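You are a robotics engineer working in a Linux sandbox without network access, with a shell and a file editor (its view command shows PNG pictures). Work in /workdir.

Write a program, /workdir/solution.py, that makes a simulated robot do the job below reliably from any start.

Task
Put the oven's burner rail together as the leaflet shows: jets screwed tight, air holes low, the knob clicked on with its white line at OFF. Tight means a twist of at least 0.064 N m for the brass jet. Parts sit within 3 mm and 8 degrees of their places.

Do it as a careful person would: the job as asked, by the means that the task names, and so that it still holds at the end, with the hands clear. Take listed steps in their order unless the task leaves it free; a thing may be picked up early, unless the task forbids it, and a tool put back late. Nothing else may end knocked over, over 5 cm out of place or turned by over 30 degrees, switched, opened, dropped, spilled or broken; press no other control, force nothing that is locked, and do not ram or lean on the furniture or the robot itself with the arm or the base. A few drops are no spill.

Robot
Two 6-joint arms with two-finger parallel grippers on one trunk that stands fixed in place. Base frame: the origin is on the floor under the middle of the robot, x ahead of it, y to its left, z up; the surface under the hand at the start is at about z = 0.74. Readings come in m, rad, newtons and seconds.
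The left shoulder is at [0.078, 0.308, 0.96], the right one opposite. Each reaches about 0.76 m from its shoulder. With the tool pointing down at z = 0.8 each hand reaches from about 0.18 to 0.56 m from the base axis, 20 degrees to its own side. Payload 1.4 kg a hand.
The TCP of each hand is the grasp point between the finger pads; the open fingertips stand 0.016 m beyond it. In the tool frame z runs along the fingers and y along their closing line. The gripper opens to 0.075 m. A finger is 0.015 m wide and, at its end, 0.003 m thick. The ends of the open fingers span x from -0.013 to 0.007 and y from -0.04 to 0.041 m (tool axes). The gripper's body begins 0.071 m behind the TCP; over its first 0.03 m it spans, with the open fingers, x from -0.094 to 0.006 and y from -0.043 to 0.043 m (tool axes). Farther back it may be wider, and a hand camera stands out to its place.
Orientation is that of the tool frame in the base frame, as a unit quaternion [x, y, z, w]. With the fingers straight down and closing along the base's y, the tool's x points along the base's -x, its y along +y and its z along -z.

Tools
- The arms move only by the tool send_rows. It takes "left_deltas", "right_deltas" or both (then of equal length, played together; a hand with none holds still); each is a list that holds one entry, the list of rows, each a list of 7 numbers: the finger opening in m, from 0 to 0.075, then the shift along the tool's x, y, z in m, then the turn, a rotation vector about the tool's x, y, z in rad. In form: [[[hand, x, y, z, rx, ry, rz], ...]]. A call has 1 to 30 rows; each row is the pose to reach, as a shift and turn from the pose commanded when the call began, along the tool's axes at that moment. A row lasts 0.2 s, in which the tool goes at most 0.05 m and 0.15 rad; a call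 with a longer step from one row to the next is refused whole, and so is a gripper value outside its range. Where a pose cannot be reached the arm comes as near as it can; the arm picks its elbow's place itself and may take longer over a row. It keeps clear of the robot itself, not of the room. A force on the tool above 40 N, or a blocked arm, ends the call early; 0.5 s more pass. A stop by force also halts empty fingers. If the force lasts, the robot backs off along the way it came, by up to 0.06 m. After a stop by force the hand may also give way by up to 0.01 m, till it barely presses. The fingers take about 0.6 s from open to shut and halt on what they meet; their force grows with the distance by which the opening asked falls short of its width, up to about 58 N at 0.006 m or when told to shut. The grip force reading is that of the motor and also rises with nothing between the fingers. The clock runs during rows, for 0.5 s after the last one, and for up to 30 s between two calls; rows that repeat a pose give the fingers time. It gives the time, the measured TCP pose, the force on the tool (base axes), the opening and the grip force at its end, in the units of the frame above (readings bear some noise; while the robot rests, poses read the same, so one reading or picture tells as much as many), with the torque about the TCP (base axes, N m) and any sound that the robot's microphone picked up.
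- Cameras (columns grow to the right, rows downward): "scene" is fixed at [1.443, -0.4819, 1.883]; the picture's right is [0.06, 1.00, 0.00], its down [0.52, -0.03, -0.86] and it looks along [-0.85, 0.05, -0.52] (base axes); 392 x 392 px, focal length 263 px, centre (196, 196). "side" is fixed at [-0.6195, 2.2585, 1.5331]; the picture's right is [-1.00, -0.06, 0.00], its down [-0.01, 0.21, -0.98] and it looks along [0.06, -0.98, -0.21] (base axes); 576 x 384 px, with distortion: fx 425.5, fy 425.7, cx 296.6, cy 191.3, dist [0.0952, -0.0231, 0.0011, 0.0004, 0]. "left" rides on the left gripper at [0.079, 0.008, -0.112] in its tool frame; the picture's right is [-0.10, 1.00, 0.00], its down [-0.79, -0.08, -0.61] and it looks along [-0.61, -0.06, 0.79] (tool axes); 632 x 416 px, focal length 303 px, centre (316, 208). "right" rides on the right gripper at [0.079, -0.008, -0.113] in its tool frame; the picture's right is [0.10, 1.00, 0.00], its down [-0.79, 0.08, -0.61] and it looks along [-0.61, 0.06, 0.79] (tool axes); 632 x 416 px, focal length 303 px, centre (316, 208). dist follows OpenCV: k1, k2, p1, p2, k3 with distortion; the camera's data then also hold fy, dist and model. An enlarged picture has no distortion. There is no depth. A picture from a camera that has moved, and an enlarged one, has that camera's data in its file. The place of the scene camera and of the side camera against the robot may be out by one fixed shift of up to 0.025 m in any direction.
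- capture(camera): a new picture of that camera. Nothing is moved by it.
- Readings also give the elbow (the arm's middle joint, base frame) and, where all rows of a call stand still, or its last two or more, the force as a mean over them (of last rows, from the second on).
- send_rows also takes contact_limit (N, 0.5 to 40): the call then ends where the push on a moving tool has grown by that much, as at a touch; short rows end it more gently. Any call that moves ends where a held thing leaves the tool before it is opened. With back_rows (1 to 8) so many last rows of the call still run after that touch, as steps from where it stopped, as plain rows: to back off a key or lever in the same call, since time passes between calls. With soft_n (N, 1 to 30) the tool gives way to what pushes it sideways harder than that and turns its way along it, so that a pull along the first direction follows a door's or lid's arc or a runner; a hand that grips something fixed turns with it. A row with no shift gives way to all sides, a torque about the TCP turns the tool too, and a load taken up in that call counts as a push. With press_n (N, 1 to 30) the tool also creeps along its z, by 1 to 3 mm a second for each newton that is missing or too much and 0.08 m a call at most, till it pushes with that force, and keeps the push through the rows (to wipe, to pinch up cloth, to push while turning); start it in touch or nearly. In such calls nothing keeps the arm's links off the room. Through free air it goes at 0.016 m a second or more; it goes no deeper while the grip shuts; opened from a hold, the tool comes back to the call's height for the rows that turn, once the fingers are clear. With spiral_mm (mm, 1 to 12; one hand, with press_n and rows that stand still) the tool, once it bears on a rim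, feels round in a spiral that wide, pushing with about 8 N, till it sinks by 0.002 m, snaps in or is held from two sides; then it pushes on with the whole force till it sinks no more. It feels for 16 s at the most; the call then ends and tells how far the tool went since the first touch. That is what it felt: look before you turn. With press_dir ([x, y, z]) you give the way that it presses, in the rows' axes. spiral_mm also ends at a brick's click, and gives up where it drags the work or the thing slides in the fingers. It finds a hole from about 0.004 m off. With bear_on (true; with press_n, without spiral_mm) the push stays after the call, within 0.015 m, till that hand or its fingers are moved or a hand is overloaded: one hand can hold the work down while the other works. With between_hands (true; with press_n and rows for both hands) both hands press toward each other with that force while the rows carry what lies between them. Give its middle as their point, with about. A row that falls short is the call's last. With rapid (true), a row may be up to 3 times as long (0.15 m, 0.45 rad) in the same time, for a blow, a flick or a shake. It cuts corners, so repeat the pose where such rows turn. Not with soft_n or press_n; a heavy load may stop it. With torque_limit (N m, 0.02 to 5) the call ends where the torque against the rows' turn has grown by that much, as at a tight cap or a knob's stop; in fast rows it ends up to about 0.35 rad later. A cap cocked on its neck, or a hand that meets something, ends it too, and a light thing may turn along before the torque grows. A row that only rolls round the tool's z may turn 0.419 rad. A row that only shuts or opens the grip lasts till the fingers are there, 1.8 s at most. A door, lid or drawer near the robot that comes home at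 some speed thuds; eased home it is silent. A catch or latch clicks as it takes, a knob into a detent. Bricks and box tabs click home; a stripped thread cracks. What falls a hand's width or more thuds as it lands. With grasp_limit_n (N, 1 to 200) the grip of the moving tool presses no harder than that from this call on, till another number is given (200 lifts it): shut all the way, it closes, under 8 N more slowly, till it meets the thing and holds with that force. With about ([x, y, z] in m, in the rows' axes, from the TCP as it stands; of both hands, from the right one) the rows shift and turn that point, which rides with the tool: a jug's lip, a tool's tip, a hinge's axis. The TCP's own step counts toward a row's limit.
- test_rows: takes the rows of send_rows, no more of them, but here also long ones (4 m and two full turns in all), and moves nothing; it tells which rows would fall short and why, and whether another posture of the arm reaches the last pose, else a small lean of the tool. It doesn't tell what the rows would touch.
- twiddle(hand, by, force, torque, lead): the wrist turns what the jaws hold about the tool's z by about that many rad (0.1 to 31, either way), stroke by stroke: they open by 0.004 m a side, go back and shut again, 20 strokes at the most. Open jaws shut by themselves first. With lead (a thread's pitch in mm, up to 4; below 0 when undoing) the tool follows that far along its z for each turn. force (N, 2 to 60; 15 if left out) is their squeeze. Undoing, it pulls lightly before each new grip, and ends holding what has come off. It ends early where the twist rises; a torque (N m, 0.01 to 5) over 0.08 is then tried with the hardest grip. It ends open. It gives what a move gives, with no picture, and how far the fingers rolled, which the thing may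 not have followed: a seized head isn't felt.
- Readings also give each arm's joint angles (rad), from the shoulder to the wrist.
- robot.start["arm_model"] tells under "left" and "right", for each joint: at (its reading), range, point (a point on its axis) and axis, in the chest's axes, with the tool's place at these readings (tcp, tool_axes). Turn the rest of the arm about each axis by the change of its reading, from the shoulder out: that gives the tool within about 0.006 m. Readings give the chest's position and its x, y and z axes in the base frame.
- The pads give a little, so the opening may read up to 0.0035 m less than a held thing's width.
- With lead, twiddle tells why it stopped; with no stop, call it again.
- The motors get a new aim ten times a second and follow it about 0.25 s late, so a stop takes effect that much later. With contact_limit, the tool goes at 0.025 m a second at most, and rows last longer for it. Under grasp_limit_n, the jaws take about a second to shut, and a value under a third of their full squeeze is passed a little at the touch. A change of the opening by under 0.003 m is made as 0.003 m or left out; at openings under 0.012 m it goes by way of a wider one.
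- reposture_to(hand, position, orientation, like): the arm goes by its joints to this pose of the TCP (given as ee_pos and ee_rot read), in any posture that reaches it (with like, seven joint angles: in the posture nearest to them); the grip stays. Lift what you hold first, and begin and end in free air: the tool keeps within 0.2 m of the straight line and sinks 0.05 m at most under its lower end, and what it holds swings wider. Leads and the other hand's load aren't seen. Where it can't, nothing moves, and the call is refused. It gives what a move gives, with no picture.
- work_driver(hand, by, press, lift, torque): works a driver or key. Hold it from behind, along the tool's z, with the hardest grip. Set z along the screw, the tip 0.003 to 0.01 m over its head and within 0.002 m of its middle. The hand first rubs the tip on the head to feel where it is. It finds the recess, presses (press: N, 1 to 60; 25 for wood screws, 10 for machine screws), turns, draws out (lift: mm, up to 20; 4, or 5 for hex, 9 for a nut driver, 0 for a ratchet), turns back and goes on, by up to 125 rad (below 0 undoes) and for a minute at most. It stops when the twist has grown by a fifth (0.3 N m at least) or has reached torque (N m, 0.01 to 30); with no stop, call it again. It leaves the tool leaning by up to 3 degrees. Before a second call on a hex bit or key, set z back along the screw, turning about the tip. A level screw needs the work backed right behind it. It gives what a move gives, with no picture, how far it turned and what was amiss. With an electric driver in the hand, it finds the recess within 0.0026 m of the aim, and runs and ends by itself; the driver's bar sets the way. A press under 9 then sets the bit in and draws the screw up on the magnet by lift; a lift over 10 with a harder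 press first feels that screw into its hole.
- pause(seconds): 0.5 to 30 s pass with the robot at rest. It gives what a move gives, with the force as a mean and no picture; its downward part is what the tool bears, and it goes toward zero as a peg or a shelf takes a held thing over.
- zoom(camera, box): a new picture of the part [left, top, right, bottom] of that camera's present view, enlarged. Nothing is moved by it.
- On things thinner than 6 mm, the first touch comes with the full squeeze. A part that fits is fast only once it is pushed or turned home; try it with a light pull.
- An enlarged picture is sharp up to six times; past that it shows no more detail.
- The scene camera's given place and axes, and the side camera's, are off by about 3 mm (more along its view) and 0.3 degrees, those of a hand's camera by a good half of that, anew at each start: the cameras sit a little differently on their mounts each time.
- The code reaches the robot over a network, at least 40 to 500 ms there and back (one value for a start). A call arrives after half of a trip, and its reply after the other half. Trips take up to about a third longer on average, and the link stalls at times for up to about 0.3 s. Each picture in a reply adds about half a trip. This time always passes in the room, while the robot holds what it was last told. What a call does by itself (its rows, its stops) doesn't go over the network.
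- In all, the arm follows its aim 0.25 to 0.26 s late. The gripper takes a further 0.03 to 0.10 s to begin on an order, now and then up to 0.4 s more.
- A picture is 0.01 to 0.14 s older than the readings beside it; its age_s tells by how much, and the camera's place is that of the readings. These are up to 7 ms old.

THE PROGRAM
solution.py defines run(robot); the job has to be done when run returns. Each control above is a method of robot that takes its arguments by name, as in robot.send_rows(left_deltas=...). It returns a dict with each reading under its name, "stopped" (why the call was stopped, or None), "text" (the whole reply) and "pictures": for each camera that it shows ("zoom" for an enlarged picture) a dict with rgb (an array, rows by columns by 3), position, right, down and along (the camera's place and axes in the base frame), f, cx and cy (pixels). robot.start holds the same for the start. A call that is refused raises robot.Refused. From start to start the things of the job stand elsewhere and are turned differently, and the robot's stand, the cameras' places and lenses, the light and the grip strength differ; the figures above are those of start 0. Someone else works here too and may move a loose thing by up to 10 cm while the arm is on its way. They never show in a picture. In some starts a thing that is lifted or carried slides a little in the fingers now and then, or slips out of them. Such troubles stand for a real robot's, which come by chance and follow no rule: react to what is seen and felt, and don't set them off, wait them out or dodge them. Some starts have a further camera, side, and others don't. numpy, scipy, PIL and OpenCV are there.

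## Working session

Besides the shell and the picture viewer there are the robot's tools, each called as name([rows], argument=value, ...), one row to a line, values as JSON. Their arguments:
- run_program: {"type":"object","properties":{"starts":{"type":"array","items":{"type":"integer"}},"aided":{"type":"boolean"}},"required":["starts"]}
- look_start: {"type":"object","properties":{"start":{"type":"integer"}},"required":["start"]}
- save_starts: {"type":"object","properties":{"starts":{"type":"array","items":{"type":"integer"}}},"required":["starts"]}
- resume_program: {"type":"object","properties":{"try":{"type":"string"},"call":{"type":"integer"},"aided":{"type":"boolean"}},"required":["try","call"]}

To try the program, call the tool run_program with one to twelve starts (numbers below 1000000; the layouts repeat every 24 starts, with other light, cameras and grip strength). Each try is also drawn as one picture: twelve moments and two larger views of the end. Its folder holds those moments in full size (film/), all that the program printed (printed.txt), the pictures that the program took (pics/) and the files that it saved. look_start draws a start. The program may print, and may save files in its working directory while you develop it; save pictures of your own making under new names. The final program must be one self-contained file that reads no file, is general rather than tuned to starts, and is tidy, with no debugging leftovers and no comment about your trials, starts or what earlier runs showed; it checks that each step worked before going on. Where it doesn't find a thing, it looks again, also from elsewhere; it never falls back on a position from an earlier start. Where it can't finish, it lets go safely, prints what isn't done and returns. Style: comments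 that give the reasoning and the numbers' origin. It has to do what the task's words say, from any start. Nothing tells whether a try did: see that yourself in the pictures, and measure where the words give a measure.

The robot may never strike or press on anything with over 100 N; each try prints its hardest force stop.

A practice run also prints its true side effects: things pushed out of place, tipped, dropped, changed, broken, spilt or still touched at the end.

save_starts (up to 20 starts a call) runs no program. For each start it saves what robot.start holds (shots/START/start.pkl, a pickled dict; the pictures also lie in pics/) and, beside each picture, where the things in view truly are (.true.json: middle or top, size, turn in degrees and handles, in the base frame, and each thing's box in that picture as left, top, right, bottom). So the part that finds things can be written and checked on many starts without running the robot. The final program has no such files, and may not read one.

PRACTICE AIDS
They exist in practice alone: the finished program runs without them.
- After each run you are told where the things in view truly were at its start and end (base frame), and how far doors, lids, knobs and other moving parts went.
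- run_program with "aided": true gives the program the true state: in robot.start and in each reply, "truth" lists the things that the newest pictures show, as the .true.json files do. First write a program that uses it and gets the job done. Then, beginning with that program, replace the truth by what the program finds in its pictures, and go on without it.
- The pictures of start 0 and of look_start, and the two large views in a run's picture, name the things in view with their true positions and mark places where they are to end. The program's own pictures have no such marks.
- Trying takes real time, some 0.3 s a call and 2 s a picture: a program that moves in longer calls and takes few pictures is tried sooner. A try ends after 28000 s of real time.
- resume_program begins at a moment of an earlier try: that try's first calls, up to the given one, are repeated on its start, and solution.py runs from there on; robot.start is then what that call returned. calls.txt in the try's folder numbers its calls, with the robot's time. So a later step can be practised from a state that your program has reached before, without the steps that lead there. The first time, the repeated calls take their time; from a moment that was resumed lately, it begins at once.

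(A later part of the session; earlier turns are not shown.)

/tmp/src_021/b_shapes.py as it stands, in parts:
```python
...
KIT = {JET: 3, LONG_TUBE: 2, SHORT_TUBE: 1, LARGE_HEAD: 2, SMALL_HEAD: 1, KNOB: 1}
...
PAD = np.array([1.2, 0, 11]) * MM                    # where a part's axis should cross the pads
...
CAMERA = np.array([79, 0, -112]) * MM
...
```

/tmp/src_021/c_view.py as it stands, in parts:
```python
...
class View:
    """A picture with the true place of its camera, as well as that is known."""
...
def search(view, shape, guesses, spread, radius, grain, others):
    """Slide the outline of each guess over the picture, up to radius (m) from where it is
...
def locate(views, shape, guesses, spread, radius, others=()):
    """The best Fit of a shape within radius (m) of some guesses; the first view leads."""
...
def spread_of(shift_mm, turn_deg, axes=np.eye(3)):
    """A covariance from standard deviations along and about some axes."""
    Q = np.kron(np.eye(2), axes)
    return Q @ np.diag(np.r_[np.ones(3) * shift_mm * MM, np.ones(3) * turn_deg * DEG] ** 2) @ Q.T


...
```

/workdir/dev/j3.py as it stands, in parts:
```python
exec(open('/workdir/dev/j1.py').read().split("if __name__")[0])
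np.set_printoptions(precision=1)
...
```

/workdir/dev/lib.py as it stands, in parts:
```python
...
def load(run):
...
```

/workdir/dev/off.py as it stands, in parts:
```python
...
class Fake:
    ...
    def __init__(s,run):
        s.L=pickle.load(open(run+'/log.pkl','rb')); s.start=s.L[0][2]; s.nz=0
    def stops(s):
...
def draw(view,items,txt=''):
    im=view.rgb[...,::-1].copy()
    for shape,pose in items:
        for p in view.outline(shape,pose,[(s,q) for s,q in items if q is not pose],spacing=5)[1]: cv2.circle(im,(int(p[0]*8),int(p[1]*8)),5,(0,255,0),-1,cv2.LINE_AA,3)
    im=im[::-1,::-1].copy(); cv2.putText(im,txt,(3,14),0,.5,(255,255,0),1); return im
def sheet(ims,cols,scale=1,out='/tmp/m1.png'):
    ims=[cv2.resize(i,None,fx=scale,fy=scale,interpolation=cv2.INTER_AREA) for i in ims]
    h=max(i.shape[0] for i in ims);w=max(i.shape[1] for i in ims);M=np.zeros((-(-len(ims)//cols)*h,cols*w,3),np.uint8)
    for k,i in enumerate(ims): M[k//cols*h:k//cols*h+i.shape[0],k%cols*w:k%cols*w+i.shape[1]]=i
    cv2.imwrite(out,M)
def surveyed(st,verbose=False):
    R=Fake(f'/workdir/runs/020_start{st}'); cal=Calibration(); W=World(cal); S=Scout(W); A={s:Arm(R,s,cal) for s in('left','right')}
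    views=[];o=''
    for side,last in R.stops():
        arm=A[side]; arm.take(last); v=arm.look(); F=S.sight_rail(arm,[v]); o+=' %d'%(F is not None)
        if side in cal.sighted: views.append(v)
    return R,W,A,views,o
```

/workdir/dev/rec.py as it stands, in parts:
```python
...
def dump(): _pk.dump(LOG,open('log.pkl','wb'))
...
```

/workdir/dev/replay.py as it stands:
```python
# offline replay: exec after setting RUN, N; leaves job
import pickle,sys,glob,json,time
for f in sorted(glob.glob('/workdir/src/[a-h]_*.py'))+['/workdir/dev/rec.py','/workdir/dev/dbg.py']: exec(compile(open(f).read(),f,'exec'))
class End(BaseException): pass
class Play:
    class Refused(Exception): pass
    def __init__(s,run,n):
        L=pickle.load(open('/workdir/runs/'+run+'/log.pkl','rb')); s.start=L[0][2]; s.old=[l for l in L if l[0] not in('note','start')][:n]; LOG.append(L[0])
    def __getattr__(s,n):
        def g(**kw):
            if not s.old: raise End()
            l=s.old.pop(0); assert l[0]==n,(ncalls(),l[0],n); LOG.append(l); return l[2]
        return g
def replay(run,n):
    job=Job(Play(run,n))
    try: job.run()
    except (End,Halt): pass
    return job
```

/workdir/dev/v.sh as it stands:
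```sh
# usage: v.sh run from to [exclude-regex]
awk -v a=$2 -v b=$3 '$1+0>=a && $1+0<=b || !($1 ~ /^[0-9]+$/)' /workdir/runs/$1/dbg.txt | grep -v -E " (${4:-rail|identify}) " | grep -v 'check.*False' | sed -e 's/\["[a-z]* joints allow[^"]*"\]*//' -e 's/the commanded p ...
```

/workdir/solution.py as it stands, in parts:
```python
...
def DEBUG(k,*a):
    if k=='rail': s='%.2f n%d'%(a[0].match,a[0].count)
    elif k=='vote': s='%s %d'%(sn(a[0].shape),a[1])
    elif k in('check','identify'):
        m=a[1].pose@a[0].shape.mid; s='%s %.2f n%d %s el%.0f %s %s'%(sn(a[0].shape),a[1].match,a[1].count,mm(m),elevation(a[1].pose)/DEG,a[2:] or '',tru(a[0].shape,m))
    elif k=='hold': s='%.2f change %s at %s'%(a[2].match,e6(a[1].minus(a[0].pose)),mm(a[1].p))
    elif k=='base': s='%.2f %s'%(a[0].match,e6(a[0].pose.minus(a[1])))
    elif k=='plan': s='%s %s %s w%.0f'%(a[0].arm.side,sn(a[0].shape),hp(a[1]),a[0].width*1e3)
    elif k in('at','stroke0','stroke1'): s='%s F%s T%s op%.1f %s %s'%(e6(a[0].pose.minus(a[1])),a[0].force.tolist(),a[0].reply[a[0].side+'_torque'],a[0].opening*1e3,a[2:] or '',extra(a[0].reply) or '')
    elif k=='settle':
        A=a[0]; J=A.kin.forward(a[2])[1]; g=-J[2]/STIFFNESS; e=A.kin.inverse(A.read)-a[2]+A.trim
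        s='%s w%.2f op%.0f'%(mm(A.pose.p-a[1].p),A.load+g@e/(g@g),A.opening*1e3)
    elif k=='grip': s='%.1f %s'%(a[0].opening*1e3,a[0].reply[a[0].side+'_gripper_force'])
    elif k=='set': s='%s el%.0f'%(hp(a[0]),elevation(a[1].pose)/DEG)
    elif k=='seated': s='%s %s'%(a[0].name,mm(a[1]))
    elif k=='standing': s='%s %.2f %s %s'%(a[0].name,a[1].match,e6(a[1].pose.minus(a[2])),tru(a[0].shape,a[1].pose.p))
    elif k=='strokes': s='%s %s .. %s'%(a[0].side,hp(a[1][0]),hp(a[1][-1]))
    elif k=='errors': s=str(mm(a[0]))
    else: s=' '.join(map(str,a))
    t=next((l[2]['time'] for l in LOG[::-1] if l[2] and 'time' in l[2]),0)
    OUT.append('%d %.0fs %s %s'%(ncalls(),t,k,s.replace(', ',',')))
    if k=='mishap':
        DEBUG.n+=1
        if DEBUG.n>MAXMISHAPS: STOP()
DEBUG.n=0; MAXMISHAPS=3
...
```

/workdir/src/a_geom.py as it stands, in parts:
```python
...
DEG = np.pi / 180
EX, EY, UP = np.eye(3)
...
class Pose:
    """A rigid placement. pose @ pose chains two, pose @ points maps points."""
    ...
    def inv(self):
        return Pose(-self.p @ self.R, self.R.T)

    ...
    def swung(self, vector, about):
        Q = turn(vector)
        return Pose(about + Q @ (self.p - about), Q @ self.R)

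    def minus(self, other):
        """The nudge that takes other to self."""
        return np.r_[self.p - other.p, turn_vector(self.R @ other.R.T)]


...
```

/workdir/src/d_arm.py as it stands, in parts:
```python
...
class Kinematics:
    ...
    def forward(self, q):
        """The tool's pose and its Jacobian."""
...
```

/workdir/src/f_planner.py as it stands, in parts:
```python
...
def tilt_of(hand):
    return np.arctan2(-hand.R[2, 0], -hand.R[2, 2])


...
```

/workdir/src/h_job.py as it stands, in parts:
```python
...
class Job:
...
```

```bash
cd /workdir; cat > /tmp/x.py <<'E'
import pickle,re,collections,numpy as np
exec(open('dev/replay.py').read())
res=pickle.load(open('runs/030_start62/res.pkl','rb'))
print(collections.Counter(re.sub(r'[-\d.]+','#',t)[:150] for _,_,t in res).most_common(8))
job=Job(Play('030_start62',1)); K={a.side:a.kin for a in job.arms}
np.set_printoptions(precision=2)
bad=[]
for s,qs,t in res:
    m=re.search(r'rows? (\d+)',t)
    if 'short' in t and m:
        q=qs[int(m.group(1))-1]; bad.append((s,q,K[s].forward(q)[0],t))
print(len(bad))
for s,q,p,t in sorted(bad,key=lambda b:b[1][0]*(1 if b[0]=='right' else -1))[::max(1,len(bad)//45)]: print(s[0],q,p.p,'%.0f'%(tilt_of(p)/DEG),re.search(r'\(row[^;]*',t).group(0)[:60] if '(row' in t else t[:90])
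E
python3 /tmp/x.py
```

```text
[('every row is in reach', 809), ("right hand would fall short: row #, #, # (row #: the arm would meet the robot's body; short by # m and # rad; no clear posture reaches the last pose f", 13), ("left hand would fall short: row #, # (row #: the arm would meet the robot's body; short by # m and # rad; no clear posture reaches the last pose from ", 12), ("left hand would fall short: row # (row #: the arm would meet the robot's body; short by # m and # rad; no clear posture reaches the last pose from her", 11), ("right hand would fall short: row #, #, #, #, # (row #: the arm would meet the robot's body; short by # m and # rad; no clear posture reaches the last ", 11), ("right hand would fall short: row # (row #: the arm would meet the robot's body; short by # m and # rad; no clear posture reaches the last pose from he", 10), ("left hand would fall short: row #, #, #, # (row #: the arm would meet the robot's body; short by # m and # rad; no clear posture reaches the last pose", 6), ("left hand would fall short: row #, #, # (row #: the arm would meet the robot's body; short by # m and # rad; no clear posture reaches the last pose fr", 6)]
91
l [1.4  0.89 1.09 1.23 1.98 1.73] [ 0.17 -0.15  0.84] 24 (row 30: the arm would meet the robot's body
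l [ 1.33  0.96  0.96  1.14  1.45 -1.04] [ 0.19 -0.16  0.84] 8 (row 29: the arm would meet the robot's body
l [ 1.33  0.33  1.65  1.    2.1  -1.89] [ 0.27 -0.06  0.98] -32 (row 30: joint 4 at its end (1 is at the shoulder)
l [ 1.29  0.85  1.4   0.98  2.06 -1.32] [ 0.29 -0.07  0.83] -29 (row 27: the arm would meet the robot's body
l [ 1.27  0.43  2.    0.66  1.85 -1.72] [ 0.25 -0.01  0.83] -16 (row 29: the arm would meet the robot's body
l [1.26 0.7  1.59 0.35 1.91 0.49] [ 0.25 -0.16  0.82] 35 (row 29: the arm would meet the robot's body
l [1.25 0.84 1.38 0.77 2.01 1.09] [ 0.24 -0.13  0.79] 26 (row 28: the arm would meet the robot's body
l [ 1.24  0.16  2.43  0.34  2.13 -1.87] [0.27 0.06 0.86] -34 (row 28: the arm would meet the robot's body
l [ 1.23  0.61  1.64  0.86  1.47 -1.27] [ 0.22 -0.06  0.82] 6 (row 30: the arm would meet the robot's body
l [ 1.19  0.41  1.76  0.72  1.22 -0.92] [ 0.19 -0.08  0.87] 25 (row 29: the arm would meet the robot's body
l [ 1.16  0.38  2.16  0.89  2.26 -1.12] [0.28 0.14 0.87] -42 (row 29: the arm would meet the robot's body
l [ 1.14  0.22  2.12  0.8   1.33 -1.58] [0.19 0.03 0.84] 14 (row 30: the arm would meet the robot's body
l [ 1.12  0.57  1.82  1.29  1.88 -0.47] [0.22 0.13 0.87] -35 (row 30: the arm would meet the robot's body
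r [-1.08 -0.2   2.42  1.36  1.18  0.69] [ 0.17 -0.33  0.94] -33 (row 30: the arm would meet the robot's body
l [ 1.05  0.26  2.19  0.43  1.51 -0.28] [0.22 0.03 0.82] 15 (row 27: the arm would meet the robot's body
l [0.99 0.15 2.45 0.17 1.69 0.16] [0.23 0.07 0.8 ] 22 (row 26: the arm would meet the robot's body
l [0.9  0.19 2.47 0.13 1.75 0.45] [0.24 0.08 0.79] 23 (row 30: the arm would meet the robot's body
l [0.78 0.41 2.24 0.29 1.85 0.87] [0.29 0.09 0.77] 20 (row 29: the arm would meet the robot's body
r [-0.44  0.02  2.36  1.08  1.51  0.09] [ 0.18 -0.34  0.87] -19 (row 25: the arm would meet the robot's body
l [0.14 0.18 2.53 0.7  1.04 1.09] [0.2  0.16 0.84] -34 (row 30: the arm would meet the robot's body
r [ 0.08 -0.37  2.45  1.23  1.72 -0.69] [ 0.16 -0.34  0.91] -13 (row 28: the arm would meet the robot's body
r [ 0.26 -0.68  2.41  1.38  1.66 -1.72] [ 0.19 -0.33  0.95] -5 (row 26: the arm would meet the robot's body
l [-0.31  0.34  2.36  0.89  1.53 -0.02] [0.18 0.33 0.81] -25 (row 26: the arm would meet the robot's body
l [-0.48  0.32  2.38  0.67  2.   -1.02] [0.18 0.48 0.82] -28 (row 27: the arm would meet the robot's body
l [-0.6  -0.36  2.54  0.9   1.7   1.15] [0.2  0.37 0.87] 8 (row 30: the arm would meet the robot's body
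r [0.7  0.39 2.08 1.07 1.5  0.09] [ 0.19 -0.17  0.84] -23 (row 26: the arm would meet the robot's body
l [-0.76  0.38  2.03  1.26  1.48 -0.09] [0.19 0.41 0.88] -30 (row 22: the arm would meet the robot's body
r [0.85 0.45 2.08 0.47 0.99 1.69] [0.2  0.05 0.85] -34 (row 28: the arm would meet the robot's body
r [ 0.87  0.11  2.3   0.52  0.99 -1.13] [ 0.2  -0.04  0.85] 35 (row 27: the arm would meet the robot's body
r [0.99 0.49 1.97 0.52 2.05 1.02] [ 0.29 -0.02  0.8 ] 28 (row 26: the arm would meet the robot's body
r [ 1.06 -0.14  2.48  0.32  1.54 -0.07] [ 0.19 -0.06  0.86] 28 (row 29: the arm would meet the robot's body
r [1.07 0.18 2.36 0.2  2.06 0.66] [ 0.26 -0.05  0.82] 35 (row 26: the arm would meet the robot's body
r [1.09 0.42 2.01 0.82 2.25 1.32] [ 0.26 -0.07  0.83] 37 (row 24: the arm would meet the robot's body
r [1.1  0.41 2.   0.52 1.61 0.14] [0.22 0.   0.81] 12 (row 28: the arm would meet the robot's body
r [ 1.14  0.57  1.71  0.85  1.57 -0.1 ] [0.21 0.01 0.83] 1 (row 29: the arm would meet the robot's body
r [ 1.16  0.45  1.84  0.73  1.54 -0.3 ] [0.2  0.01 0.84] 7 (row 28: the arm would meet the robot's body
r [1.17 0.74 1.62 0.89 1.86 1.77] [0.22 0.06 0.78] 18 (row 28: the arm would meet the robot's body
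r [ 1.18  0.72  1.91  0.76  2.01 -1.03] [ 0.27 -0.07  0.78] -29 (row 30: the arm would meet the robot's body
r [ 1.2   0.79  1.5   0.99  1.71 -0.72] [0.24 0.02 0.8 ] -11 (row 27: the arm would meet the robot's body
r [ 1.25  0.58  1.59  0.91  1.36 -1.33] [0.19 0.08 0.85] 13 (row 30: the arm would meet the robot's body
r [ 1.25  0.72  1.53  0.78  1.87 -1.93] [0.29 0.11 0.83] -18 (row 30: joint 4 at its end (1 is at the shoulder)
r [1.28 0.62 1.51 0.95 1.69 1.09] [0.16 0.1  0.85] 7 (row 30: the arm would meet the robot's body
r [ 1.3   0.76  1.47  0.83  1.77 -1.84] [0.26 0.12 0.82] -12 (row 28: the arm would meet the robot's body
r [ 1.32  0.97  1.02  1.17  1.61 -1.23] [0.22 0.14 0.83] -3 (row 28: the arm would meet the robot's body
r [ 1.47  0.73  1.3   1.01  2.11 -1.73] [0.23 0.15 0.91] -31 (row 29: joint 4 at its end (1 is at the shoulder)
r [ 1.52  0.37  1.84  0.9   1.95 -1.64] [0.18 0.05 0.9 ] -22 (row 30: joint 6 at its end (1 is at the shoulder)
```

```bash
cd /workdir; cat > /tmp/x.py <<'E'
import pickle,re,collections,numpy as np
exec(open('dev/replay.py').read())
res=pickle.load(open('runs/030_start62/res.pkl','rb'))
job=Job(Play('030_start62',1)); K={a.side:a.kin for a in job.arms}
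np.set_printoptions(precision=3)
ok=[];bad=[]
def feat(s,q):
    k=K[s]; p=k.forward(q)[0]; sg=np.array([1,1 if s=='left' else -1,1])
    return np.r_[q,p@k.wrist*sg,p@CAMERA*sg,p@np.array([-0.094,0,-0.085])*sg,p.p*sg]
for s,qs,t in res:
    m=re.search(r'rows? (\d+)',t)
    if 'short' in t and m:
        n=int(m.group(1))-1; bad.append(feat(s,qs[n]))
        if n>1: ok.append(feat(s,qs[n-2]))
    else: ok+= [feat(s,qs[-1]),feat(s,qs[-4])]
ok=np.array(ok);bad=np.array(bad); pickle.dump((ok,bad),open('/tmp/ob.pkl','wb'))
print(K['left'].wrist,K['left'].base)
M=np.full((700,1400,3),255,np.uint8)
for j,(a,b,ra,rb) in enumerate([(6,7,(0,.35),(-.25,.55)),(9,10,(0,.35),(-.25,.55)),(0,2,(-1.2,1.7),(0.4,2.7)),(12,13,(0,.35),(-.25,.55)),(6,8,(0,.35),(0.85,1.2)),(9,11,(0,.35),(0.8,1.2))]):
    for D,c in((ok,(200,120,0)),(bad,(0,0,255))):
        for f in D:
            x,y=(f[a]-ra[0])/(ra[1]-ra[0]),(f[b]-rb[0])/(rb[1]-rb[0])
            if 0<x<1 and 0<y<1: cv2.circle(M,(int(j%3*466+x*460),int(j//3*350+(1-y)*345)),2,c,-1)
    cv2.rectangle(M,(j%3*466,j//3*350),(j%3*466+460,j//3*350+345),(0,0,0)); cv2.putText(M,'%d %s vs %d %s'%(a,ra,b,rb),(j%3*466+3,j//3*350+14),0,.45,(0,0,0))
cv2.imwrite('/tmp/a.png',M)
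E
python3 /tmp/x.py
```

```text
[-0.044 -0.    -0.166] [0.06  0.3   0.919]
```

View /tmp/a.png

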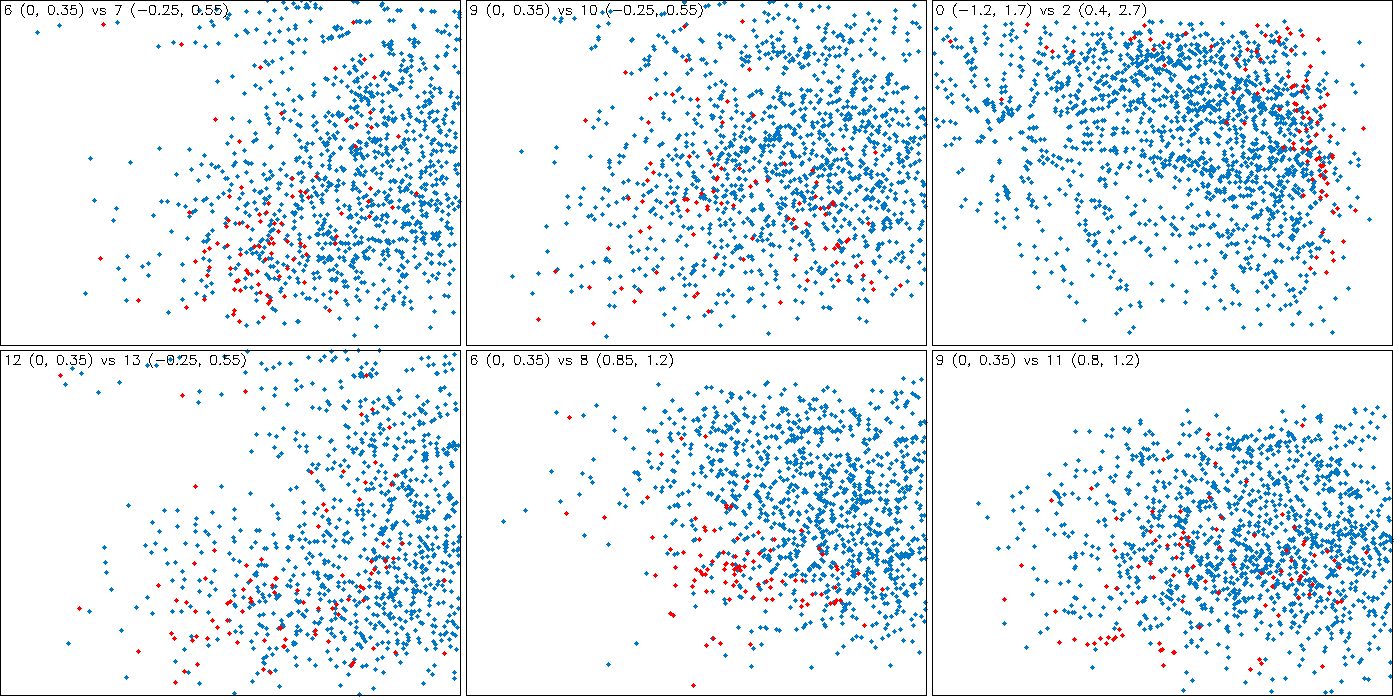

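```bash
cd /workdir; cat > /tmp/y.py <<'E'
import pickle,numpy as np
from scipy.optimize import differential_evolution as de
np.set_printoptions(precision=3,suppress=True,linewidth=200)
ok,bad=pickle.load(open('/tmp/ob.pkl','rb'))
def r1(D,x): # wrist vs upright capsule at origin
    return np.hypot(np.hypot(D[:,6]-x[3],np.maximum(np.abs(D[:,7])-x[2],0)),np.maximum(D[:,8]-x[1],0))-x[0]
def r2(D,x): return np.hypot(D[:,15]-0.06,D[:,16]-0.3)-x[4]
def r3(D,x): return x[5]-D[:,0]
def r4(D,x): return x[6]-D[:,2]
def f(x): 
    g=lambda D:np.min([r(D,x) for r in(r1,r2,r3,r4)],0)
    return 12*(g(bad)>0).sum()+(g(ok)<0).sum()
r=de(f,[(0.05,.4),(0.7,1.1),(0,.3),(-.1,.1),(0,.25),(1,1.6),(2.2,2.7)],seed=0,popsize=30,maxiter=300,tol=0); x=r.x
print(x,r.fun,len(ok),len(bad))
for rr in(r1,r2,r3,r4): print((rr(bad,x)<0).sum(),(rr(ok,x)<0).sum())
print(bad[np.min([r(bad,x) for r in(r1,r2,r3,r4)],0)>0])
E
python3 /tmp/y.py
```

```text
[0.252 0.814 0.3   0.094 0.133 1.578 2.525] 266.0 1709 91
80 177
5 9
0 0
3 15
[[ 0.77   0.547  1.877  1.152  1.244  0.556  0.299  0.068  0.973  0.166  0.087  0.989  0.299  0.066  0.878  0.176  0.082  0.853]
 [-1.473 -0.311  2.145  1.276  1.376  1.733  0.079  0.493  1.132  0.21   0.501  1.102  0.046  0.491  1.042  0.155  0.497  0.977]
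 [-0.76   0.378  2.035  1.258  1.476 -0.091  0.269  0.498  0.999  0.168  0.411  1.013  0.279  0.491  0.904  0.189  0.406  0.878]
 [ 1.326  0.331  1.648  0.998  2.099 -1.889  0.149 -0.056  1.094  0.282 -0.06   1.112  0.149 -0.056  0.999  0.273 -0.059  0.976]
 [ 0.658  0.607  1.886  1.256  1.32   0.286  0.317  0.102  0.957  0.191  0.139  0.988  0.307  0.101  0.862  0.185  0.136  0.851]
 [ 0.564 -0.598  2.389  1.067  1.611  0.095  0.182  0.223  1.112  0.091  0.27   1.025  0.246  0.192  1.048  0.187  0.223  0.94 ]]
```

```bash
cd /workdir; cat > /tmp/y.py <<'E'
import pickle,numpy as np
np.set_printoptions(precision=2,suppress=True,linewidth=200)
ok,bad=pickle.load(open('/tmp/ob.pkl','rb'))
for c,k,e in((1.75,.4,2.6),(1.75,.4,2.5),(1.75,.4,2.45),(1.8,.45,2.5),(1.7,.4,2.5),(1.65,.35,2.5),(1.65,.35,2.45)):
    g=lambda D:np.minimum(c-D[:,0]-k*np.maximum(D[:,2],1.2),e-D[:,2])
    print(c,k,e,(g(bad)>0.05).sum(),(g(ok)<0.05).sum())
g=lambda D:np.minimum(1.7-D[:,0]-.4*np.maximum(D[:,2],1.2),2.5-D[:,2])
print(bad[g(bad)>0.05][:,[0,1,2,3,4,5,15,16,17]])
E
python3 /tmp/y.py
```

```text
1.75 0.4 2.6 23 264
1.75 0.4 2.5 19 314
1.75 0.4 2.45 15 350
1.8 0.45 2.5 16 359
1.7 0.4 2.5 16 374
1.65 0.35 2.5 18 328
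1.65 0.35 2.45 14 364
[[ 0.77  0.55  1.88  1.15  1.24  0.56  0.18  0.08  0.85]
 [-0.48  0.32  2.38  0.67  2.   -1.02  0.18  0.48  0.82]
 [-1.47 -0.31  2.14  1.28  1.38  1.73  0.15  0.5   0.98]
 [-0.31  0.34  2.36  0.89  1.53 -0.02  0.18  0.33  0.81]
 [-0.76  0.38  2.03  1.26  1.48 -0.09  0.19  0.41  0.88]
 [ 0.18  0.06  2.44  0.88  1.51  0.14  0.19  0.26  0.84]
 [ 0.72  0.3   2.31  1.01  1.83 -0.43  0.2   0.26  0.85]
 [ 0.66  0.61  1.89  1.26  1.32  0.29  0.19  0.14  0.85]
 [ 0.56 -0.6   2.39  1.07  1.61  0.09  0.19  0.22  0.94]
 [ 0.05  0.28  2.44  0.78  1.19  0.75  0.2   0.2   0.82]
 [-1.08 -0.2   2.42  1.36  1.18  0.69  0.17  0.33  0.94]
 [ 0.26 -0.68  2.41  1.38  1.66 -1.72  0.19  0.33  0.95]
 [ 0.26  0.51  2.26  0.96  1.79 -0.32  0.2   0.32  0.81]
 [-0.44  0.02  2.36  1.08  1.51  0.09  0.18  0.34  0.87]
 [ 0.2   0.2   2.37  0.96  0.99  0.83  0.19  0.15  0.88]
 [ 0.7   0.39  2.08  1.07  1.5   0.09  0.19  0.17  0.84]]
```

```bash
cd /workdir; cat > /tmp/y.py <<'E'
import pickle,numpy as np
from scipy.optimize import differential_evolution as de
np.set_printoptions(precision=3,suppress=True,linewidth=200)
ok,bad=pickle.load(open('/tmp/ob.pkl','rb'))
ok=ok[ok[:,15]>0.205]; bad=bad[bad[:,15]>0.205]
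def g(D,x): return x[0]-D[:,0]-x[1]*D[:,2]-x[2]*D[:,1]
r=de(lambda x:15*(g(bad,x)>0).sum()+(g(ok,x)<0).sum(),[(1,4),(0,1.2),(-1,1.5)],seed=0,popsize=40,maxiter=300,tol=0); x=r.x
print(x,len(ok),len(bad),(g(bad,x)>0).sum(),(g(ok,x)<0).sum()); print(bad[g(bad,x)>0][:,[0,1,2,3,4,5,15,16,17]])
for x in ((2.3,.55,.45),(2.4,.6,.5),(2.5,.6,.5),(2.35,.55,.45),(2.6,.65,.6)): print(x,(g(bad,x)>0.05).sum(),(g(ok,x)<0.05).sum())
E
python3 /tmp/y.py
```

```text
[2.951 0.82  0.827] 1532 52 1 86
[[ 1.186  1.08   0.909  1.057  2.211  1.287  0.313 -0.149  0.807]]
(2.3, 0.55, 0.45) 3 109
(2.4, 0.6, 0.5) 2 121
(2.5, 0.6, 0.5) 10 52
(2.35, 0.55, 0.45) 4 70
(2.6, 0.65, 0.6) 3 73
```

```bash
cd /workdir; cat dev/off.py | head -60; cat > dev/t8.py <<'E'
# collect all measure_hold views of a run (old sources) into a pickle
import sys,pickle,glob
out=[]
for run in sys.argv[1:]:
    src=open('/workdir/runs/%s/solution.py'%run).read(); G={'__name__':'m'}; exec(src,G)
    class End(BaseException): pass
    class Play:
        class Refused(Exception): pass
        def __init__(s):
            L=pickle.load(open('/workdir/runs/'+run+'/log.pkl','rb')); s.start=L[0][2]; s.old=[l for l in L if l[0] not in('note','start')]; G['LOG'].append(L[0])
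        def __getattr__(s,n):
            def g(**kw):
                if not s.old: raise End()
                l=s.old.pop(0); assert l[0]==n; G['LOG'].append(l); return l[2]
            return g
    S=G['Scout']; old=S.measure_hold
    def mh(self,view,hold):
        if not hasattr(hold,'first'): hold.first=hold.pose
        T=lambda p:(p.p,p.R)
        out.append((run,G['ncalls'](),hold.shape.name,dict(rgb=view.rgb,f=view.f,cx=view.centre[0]+.5,cy=view.centre[1]+.5),T(view.eye),T(view.hand),view.opening,T(hold.first)))
        old(self,view,hold)
    S.measure_hold=mh; G['MAXMISHAPS']=99
    try: G['main'](Play())
    except (End,AssertionError) as e: print(run,repr(e),G['ncalls']())
pickle.dump(out,open('/tmp/holds_%s.pkl'%sys.argv[1],'wb'))
E
nproc; for s in 50 55 57 59 62 65; do OMP_NUM_THREADS=1 python3 dev/t8.py 029_start$s & done; wait
```

```text
import pickle,sys,glob,json,time
for f in sorted(glob.glob('/workdir/src/[a-h]_*.py')): exec(compile(open(f).read(),f,'exec'))
np.set_printoptions(linewidth=200,suppress=True,precision=1)
def DEBUG(*a): pass
class Fake:
    """plays whole pictures of a log; zoom by resampling"""
    def __init__(s,run):
        s.L=pickle.load(open(run+'/log.pkl','rb')); s.start=s.L[0][2]; s.nz=0
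    def stops(s):
        last=s.start
        for k,a,r in s.L[1:]:
            if k=='note': continue
            if 'left_ee_pos' in r: last=r
            if k=='capture': s.pic=r['pictures'][a['camera']]; yield a['camera'],last
    def capture(s,camera): return {'pictures':{camera:s.pic}}
    def zoom(s,camera,box):
        s.nz+=1
        p=s.pic;l,t,r,b=box;k=632/(r-l)
        im=cv2.resize(p['rgb'][t:b,l:r],None,fx=k,fy=k,interpolation=cv2.INTER_CUBIC)
        return {'pictures':{'zoom':dict(p,rgb=im,f=p['f']*k,cx=(p['cx']-l)*k,cy=(p['cy']-t)*k)}}
def truth(start):
    th={}
    for f in glob.glob(f'/workdir/shots/{start%24}/pics/*.true.json'):
        for t in json.load(open(f))['things']: th[(t['name'],tuple(t.get('centre',t.get('top'))))]=t
    return list(th.values())
def draw(view,items,txt=''):
    im=view.rgb[...,::-1].copy()
    for shape,pose in items:
        for p in view.outline(shape,pose,[(s,q) for s,q in items if q is not pose],spacing=5)[1]: cv2.circle(im,(int(p[0]*8),int(p[1]*8)),5,(0,255,0),-1,cv2.LINE_AA,3)
    im=im[::-1,::-1].copy(); cv2.putText(im,txt,(3,14),0,.5,(255,255,0),1); return im
def sheet(ims,cols,scale=1,out='/tmp/m1.png'):
    ims=[cv2.resize(i,None,fx=scale,fy=scale,interpolation=cv2.INTER_AREA) for i in ims]
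    h=max(i.shape[0] for i in ims);w=max(i.shape[1] for i in ims);M=np.zeros((-(-len(ims)//cols)*h,cols*w,3),np.uint8)
    for k,i in enumerate(ims): M[k//cols*h:k//cols*h+i.shape[0],k%cols*w:k%cols*w+i.shape[1]]=i
    cv2.imwrite(out,M)
def surveyed(st,verbose=False):
    R=Fake(f'/workdir/runs/020_start{st}'); cal=Calibration(); W=World(cal); S=Scout(W); A={s:Arm(R,s,cal) for s in('left','right')}
    views=[];o=''
    for side,last in R.stops():
        arm=A[side]; arm.take(last); v=arm.look(); F=S.sight_rail(arm,[v]); o+=' %d'%(F is not None)
        if side in cal.sighted: views.append(v)
    return R,W,A,views,o
2
029_start65 End() 128
029_start62 End() 92
029_start59 End() 277
029_start55 End() 219
029_start50 End() 281
029_start57 End() 535
```

```bash
cd /workdir; cat > dev/t9.py <<'E'
exec(open('/workdir/dev/off.py').read())
H=[h for f in sorted(glob.glob('/tmp/holds_*.pkl')) for h in pickle.load(open(f,'rb'))]
SH={s.name:s for s in KIT}
def V(h): return View(h[3],Pose(*h[4]),Pose(*h[5]),h[6])
if __name__=='__main__':
  ims=[]
  for h in H:
    if h[2]!=sys.argv[1]: continue
    v=V(h); first=Pose(*h[7]); sh=SH[h[2]]; o=''
    spread=spread_of(np.array([4,2,4]),np.array([1.5,4,1.5]),v.hand.R); best=None
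    for a in (-25,-15,-7,0,7,15,25):
        f=locate([v],sh,[v.hand@first.swung(EY*a*DEG,PAD)],spread,0.013)
        e=(v.hand.inv()@f.pose).minus(first); o+=' %3.0f:%.2f'%(e[4]/DEG,f.match)
        if a==0: ims.append(draw(v,[(sh,f.pose)],'%s:%d'%(h[0][-2:],h[1]))); e0=e
    print(h[0][-2:],h[1],o,e0[:3]*1e3)
  sheet(ims[:12],4,0.55,'/tmp/a.png')
E
python3 dev/t9.py 'brass jet'
```

```text
50 71  -23:0.39  -8:0.53  -2:0.59   0:0.76   5:0.70  13:0.49  26:0.39 [ 0.5  0.1 -0.3]
50 86  -24:0.43 -14:0.48  -1:0.71  -0:0.72   3:0.68  15:0.40  23:0.38 [ 0.6 -0.6 -0.7]
50 89  -26:0.35 -17:0.38  -1:0.76  -1:0.76   2:0.69  11:0.46  23:0.37 [ 0.6 -0.6 -0.8]
50 95  -25:0.40 -12:0.29  -2:0.78  -1:0.78   1:0.73  11:0.50  24:0.40 [ 0.5 -0.6 -0.9]
50 224  -21:0.39 -15:0.43  -1:0.75   1:0.77   2:0.76  11:0.43  24:0.45 [ 1.  -0.8  0.1]
50 239  -27:0.45 -12:0.50  -7:0.57   0:0.70   3:0.59  14:0.35  25:0.31 [ 0.3 -0.1 -0.4]
50 242  -27:0.44 -16:0.40  -8:0.36  -0:0.77   3:0.48  12:0.42  25:0.38 [ 0.6 -0.1 -1. ]
50 248  -28:0.46 -17:0.45  -7:0.52   0:0.67   0:0.65   9:0.41  24:0.29 [ 1.5 -0.2 -2.4]
55 66  -26:0.36 -13:0.44  -6:0.54   0:0.74   5:0.60  14:0.61  22:0.69 [ 0.4 -0.8 -0.8]
55 81  -28:0.38 -14:0.52  -3:0.77  -1:0.79   1:0.76  14:0.45  26:0.44 [ 0.1  0.  -0.2]
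55 84  -25:0.33 -14:0.52  -2:0.73  -1:0.77   1:0.74  15:0.39  22:0.38 [ 0.4 -0.  -0.5]
55 88  -29:0.36 -11:0.61  -3:0.82  -2:0.82  -1:0.80   9:0.47  26:0.38 [ 0.2  0.1 -0.6]
57 77  -27:0.49 -11:0.47  -9:0.46   0:0.75   7:0.45  17:0.59  27:0.59 [ 0.3  0.9 -0.1]
57 94  -26:0.37 -15:0.47  -1:0.80  -0:0.81   3:0.76  16:0.56  24:0.40 [ 2.4  1.3 -0.5]
57 97  -24:0.41 -15:0.35  -1:0.79  -0:0.79   2:0.75  14:0.59  23:0.40 [ 2.4  1.3 -0.5]
57 101  -26:0.42 -16:0.50  -2:0.79  -1:0.79   5:0.65  12:0.57  23:0.45 [ 2.3  1.3 -0.5]
57 212  -23:0.46 -15:0.50  -0:0.76  -0:0.76   5:0.67  16:0.59  25:0.59 [-1.7  0.9  1. ]
57 227  -29:0.32 -16:0.43  -0:0.75   0:0.76   1:0.74  16:0.51  24:0.34 [ 0.3  0.3 -0.4]
57 230  -25:0.41 -15:0.44  -4:0.52  -0:0.74   0:0.74  15:0.58  22:0.38 [ 0.4  0.2 -0.5]
57 235  -27:0.42 -15:0.49  -6:0.41  -1:0.76  -0:0.76  13:0.58  26:0.33 [ 0.3  0.3 -0.7]
57 240  -32:0.46 -15:0.42  -8:0.44  -2:0.75  -1:0.73  15:0.50  23:0.44 [ 0.2  0.3 -1.3]
59 81  -27:0.46 -12:0.49  -0:0.73   0:0.74   1:0.73  14:0.52  22:0.59 [ 0.3 -0.3 -1.6]
59 96  -27:0.56 -12:0.61  -6:0.52   0:0.61   3:0.55  18:0.42  24:0.41 [-0.4 -1.2 -0.2]
59 101  -28:0.58 -11:0.53  -5:0.50   0:0.60   5:0.48  13:0.45  23:0.37 [-0.4 -1.2 -0.1]
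59 104  -27:0.58 -15:0.40  -7:0.52   0:0.62   3:0.50  14:0.36  26:0.34 [-0.2 -1.2 -0.5]
59 109  -27:0.60 -11:0.59  -5:0.53   0:0.63   2:0.60  16:0.38  25:0.47 [-0.4 -1.2 -0.2]
59 124  -25:0.52 -12:0.48  -2:0.62   2:0.61   4:0.58  17:0.53  24:0.45 [-0.2 -1.4  0.9]
59 127  -25:0.52 -15:0.32  -0:0.58   3:0.63   4:0.63  15:0.57  24:0.41 [-0.5 -1.9  1.7]
59 131  -21:0.36 -16:0.37   2:0.68   4:0.65   5:0.66  13:0.60  22:0.54 [ 0.3 -1.5  0.4]
65 71  -29:0.40 -16:0.50  -4:0.75  -2:0.75   2:0.64  15:0.50  25:0.31 [ 0.5  1.2 -0.7]
65 74  -25:0.38 -12:0.55  -3:0.68  -2:0.68   1:0.62  13:0.33  27:0.41 [ 0.9  1.3 -1.1]
65 80  -26:0.44  -6:0.68  -5:0.72  -4:0.71  -1:0.64  14:0.41  25:0.33 [ 0.5  1.2 -1.1]
65 85  -27:0.42  -7:0.74  -6:0.75  -5:0.74  -3:0.62  15:0.36  25:0.36 [ 0.1  1.2 -0.8]
```

View /tmp/a.png

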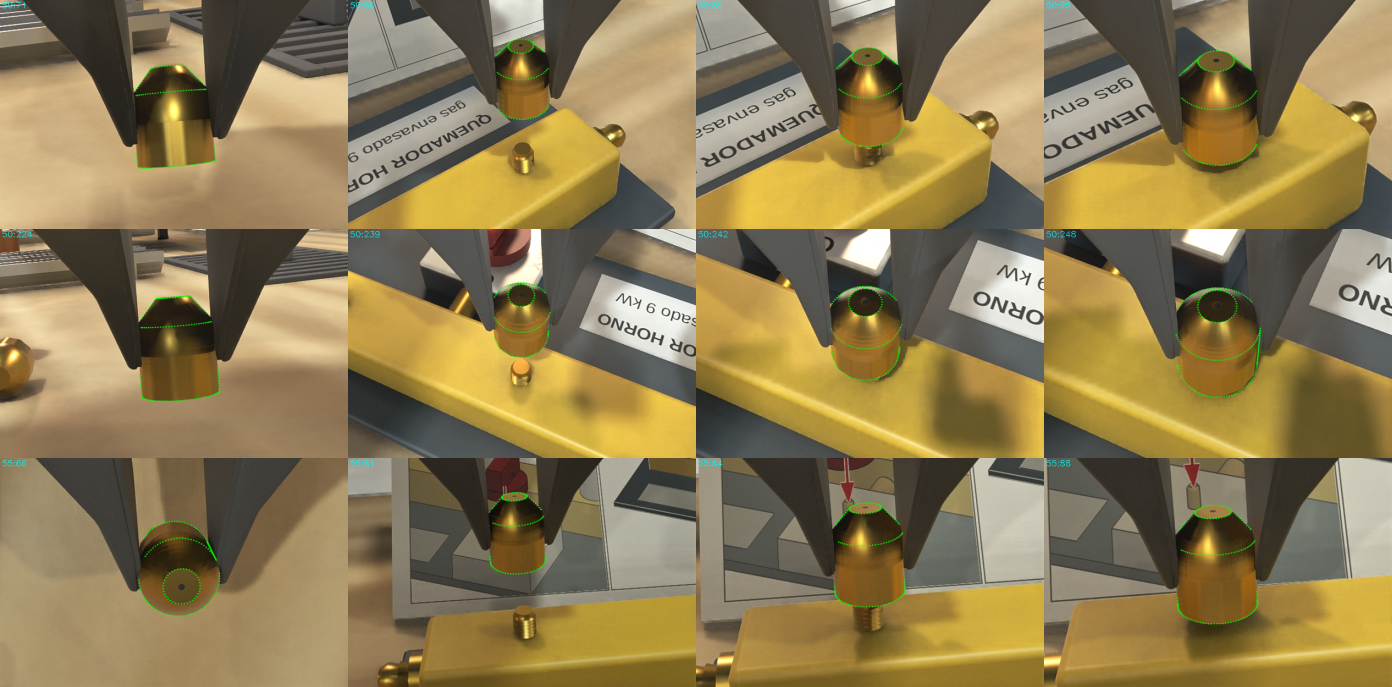

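```bash
cd /workdir; cat runs/029_start*/dbg.txt | grep ' settle ' | awk '{w=substr($5,2); n[$6]++; s[$6]+=w; q[$6]+=w*w} END{for(k in n) printf "%s n%d mean %.2f sd %.2f\n",k,n[k],s[k]/n[k],sqrt(q[k]/n[k]-(s[k]/n[k])^2)}' | sort; W=140 sh dev/v.sh 029_start50 255 281 'rail|identify|vote'; cat dev/t4.py
```

```text
op11 n10 mean -0.10 sd 0.45
op16 n2 mean 0.64 sd 0.07
op17 n38 mean 0.45 sd 0.37
op24 n18 mean 0.99 sd 0.21
op30 n4 mean 0.23 sd 0.16
op31 n15 mean -0.06 sd 0.39
op32 n3 mean -0.06 sd 0.26
op35 n7 mean 0.24 sd 0.14
op36 n55 mean 0.15 sd 0.43
op42 n2 mean -0.30 sd 0.07
op43 n9 mean 0.15 sd 0.20
op50 n11 mean 0.06 sd 0.39
op55 n9 mean 1.56 sd 0.18
op74 n4 mean -0.24 sd 0.19
261 771s errors [[-0.2,-0.6,-0.9],[-0.5,-0.1,-0.8],[0.6,0.9,-1.9]]
262 778s settle [1.1,-0.7,-0.8] w0.65 op36
263 779s stroke0 [0.3,-0.8,-0.9] [0.2,0.2,0.1] F[-1.9,1.3,-0.9] T[0.0,-0.04,0.01] op16.8  
264 784s stroke1 [3.0,0.9,4.5] [-0.1,-0.8,0.8] F[1.5,-0.4,0.9] T[0.03,-0.01,0.07] op16.8 (False,) 
267 792s stroke0 [0.8,-0.8,-1.4] [0.1,-0.0,-0.3] F[6.4,-0.7,0.1] T[0.1,0.08,0.02] op7.0  
267 792s mishap the fingers missed the middle jet
269 795s strokes left [477.1,225.0,803.0] az102 t-0 .. [478.5,223.4,803.0] az-17 t-0
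279 818s errors [[-1.1,-1.0,-0.7],[-1.2,0.1,-0.8],[-0.1,0.3,-1.7]]
280 825s settle [1.0,0.2,1.3] w0.34 op36
281 827s stroke0 [1.0,0.0,1.3] [0.1,-0.1,-0.1] F[0.1,0.3,-1.0] T[-0.01,0.0,0.0] op0.0  
281 827s mishap the fingers missed the middle jet
exec(open('/workdir/dev/off.py').read())
NAMES={s.name:s for s in KIT}
def from_truth(st):
    job=Job(Fake(f'/workdir/runs/020_start50')); W=job.world; T=truth(st)
    import pickle; start=pickle.load(open(f'/workdir/shots/{st%24}/start.pkl','rb'))
    r=[t for t in T if t['name']=='burner rail'][0]; W.calibration.rail=Pose((*r['centre'][:2],TABLE),turn(UP*r['yaw']*DEG))
    solid=np.zeros(W.empty.shape,bool)
    for t in T:
        if t['name'] in NAMES:
            s=NAMES[t['name']]; el=90 if not t.get('tilt') else 0
            W.parts.append(Part(s,s.resting(np.r_[t['centre'][:2],TABLE],turn(UP*t['yaw']*DEG)@turn(EY*(90-el)*DEG))))
        elif t['name']!='burner rail' and 'size' in t:
            X=Pose(t['centre'],turn(UP*t['yaw']*DEG)).inv()@W.GRID
            solid|=(np.abs(X)<np.array(t['size'])/2+.01).all(-1)
    x0=min(p.mid[0] for p in W.parts)-.05
    solid|=(W.GRID[...,0]>r['centre'][0]+.14)&(abs(W.GRID[...,1]-r['centre'][1])<.2)&(W.GRID[...,2]<1)
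    W.empty=~solid&(W.GRID[...,0]>x0)&(W.GRID[...,1]>-.32)&(W.GRID[...,1]<.7)&(W.GRID[...,0]<.75); W.clutter=(ndimage.distance_transform_edt(~solid)-.5)*W.CELL
    return job
def az(h): return '%.0f/%.0f'%(np.degrees(heading(np.cross(h.R[:,1],UP))),tilt_of(h)/DEG)
def play(job):
    W,P=job.world,job.planner; o=''
    for seat in job.seats:
        o+=' |'
        for n in range(6):
            plan=P.plan([p for p in W.parts if p.shape is seat.shape and not p.seat],seat)
            if plan is None: return o+' NOPLAN '+seat.name
            hand,hold=plan; part=hold.part; W.parts.remove(part); o+=' '+hold.arm.side[0].upper()+az(hand)
            c,h=P.mounting(hold,seat)
            if np.isfinite(c):
                o+='>M'+az(h); part.seat=seat; seat.part=part; part.pose=seat.pose(W.rail); W.parts.append(part)
                if seat.shape is JET:
                    try: arm,hs=P.strokes(seat); o+=' S%s%d/%.0f'%(arm.side[0],7.5*(len(hs)-1),tilt_of(hs[0])/DEG)
                    except Mishap: return o+' NOSTROKES'
                seat.done=True; break
            c,h,then=P.setting(hold,seat,hand.p)
            if h is None: return o+' NOSET'
            o+='>s'+az(h); part.pose=then.pose; W.parts.append(part)
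        else: return o+' LOOP'
    return o
if __name__=='__main__':
  for st in map(int,sys.argv[1:]):
    t0=time.time(); job=from_truth(st); o=play(job); print(st,'%.0fs'%(time.time()-t0),o,flush=True)
```

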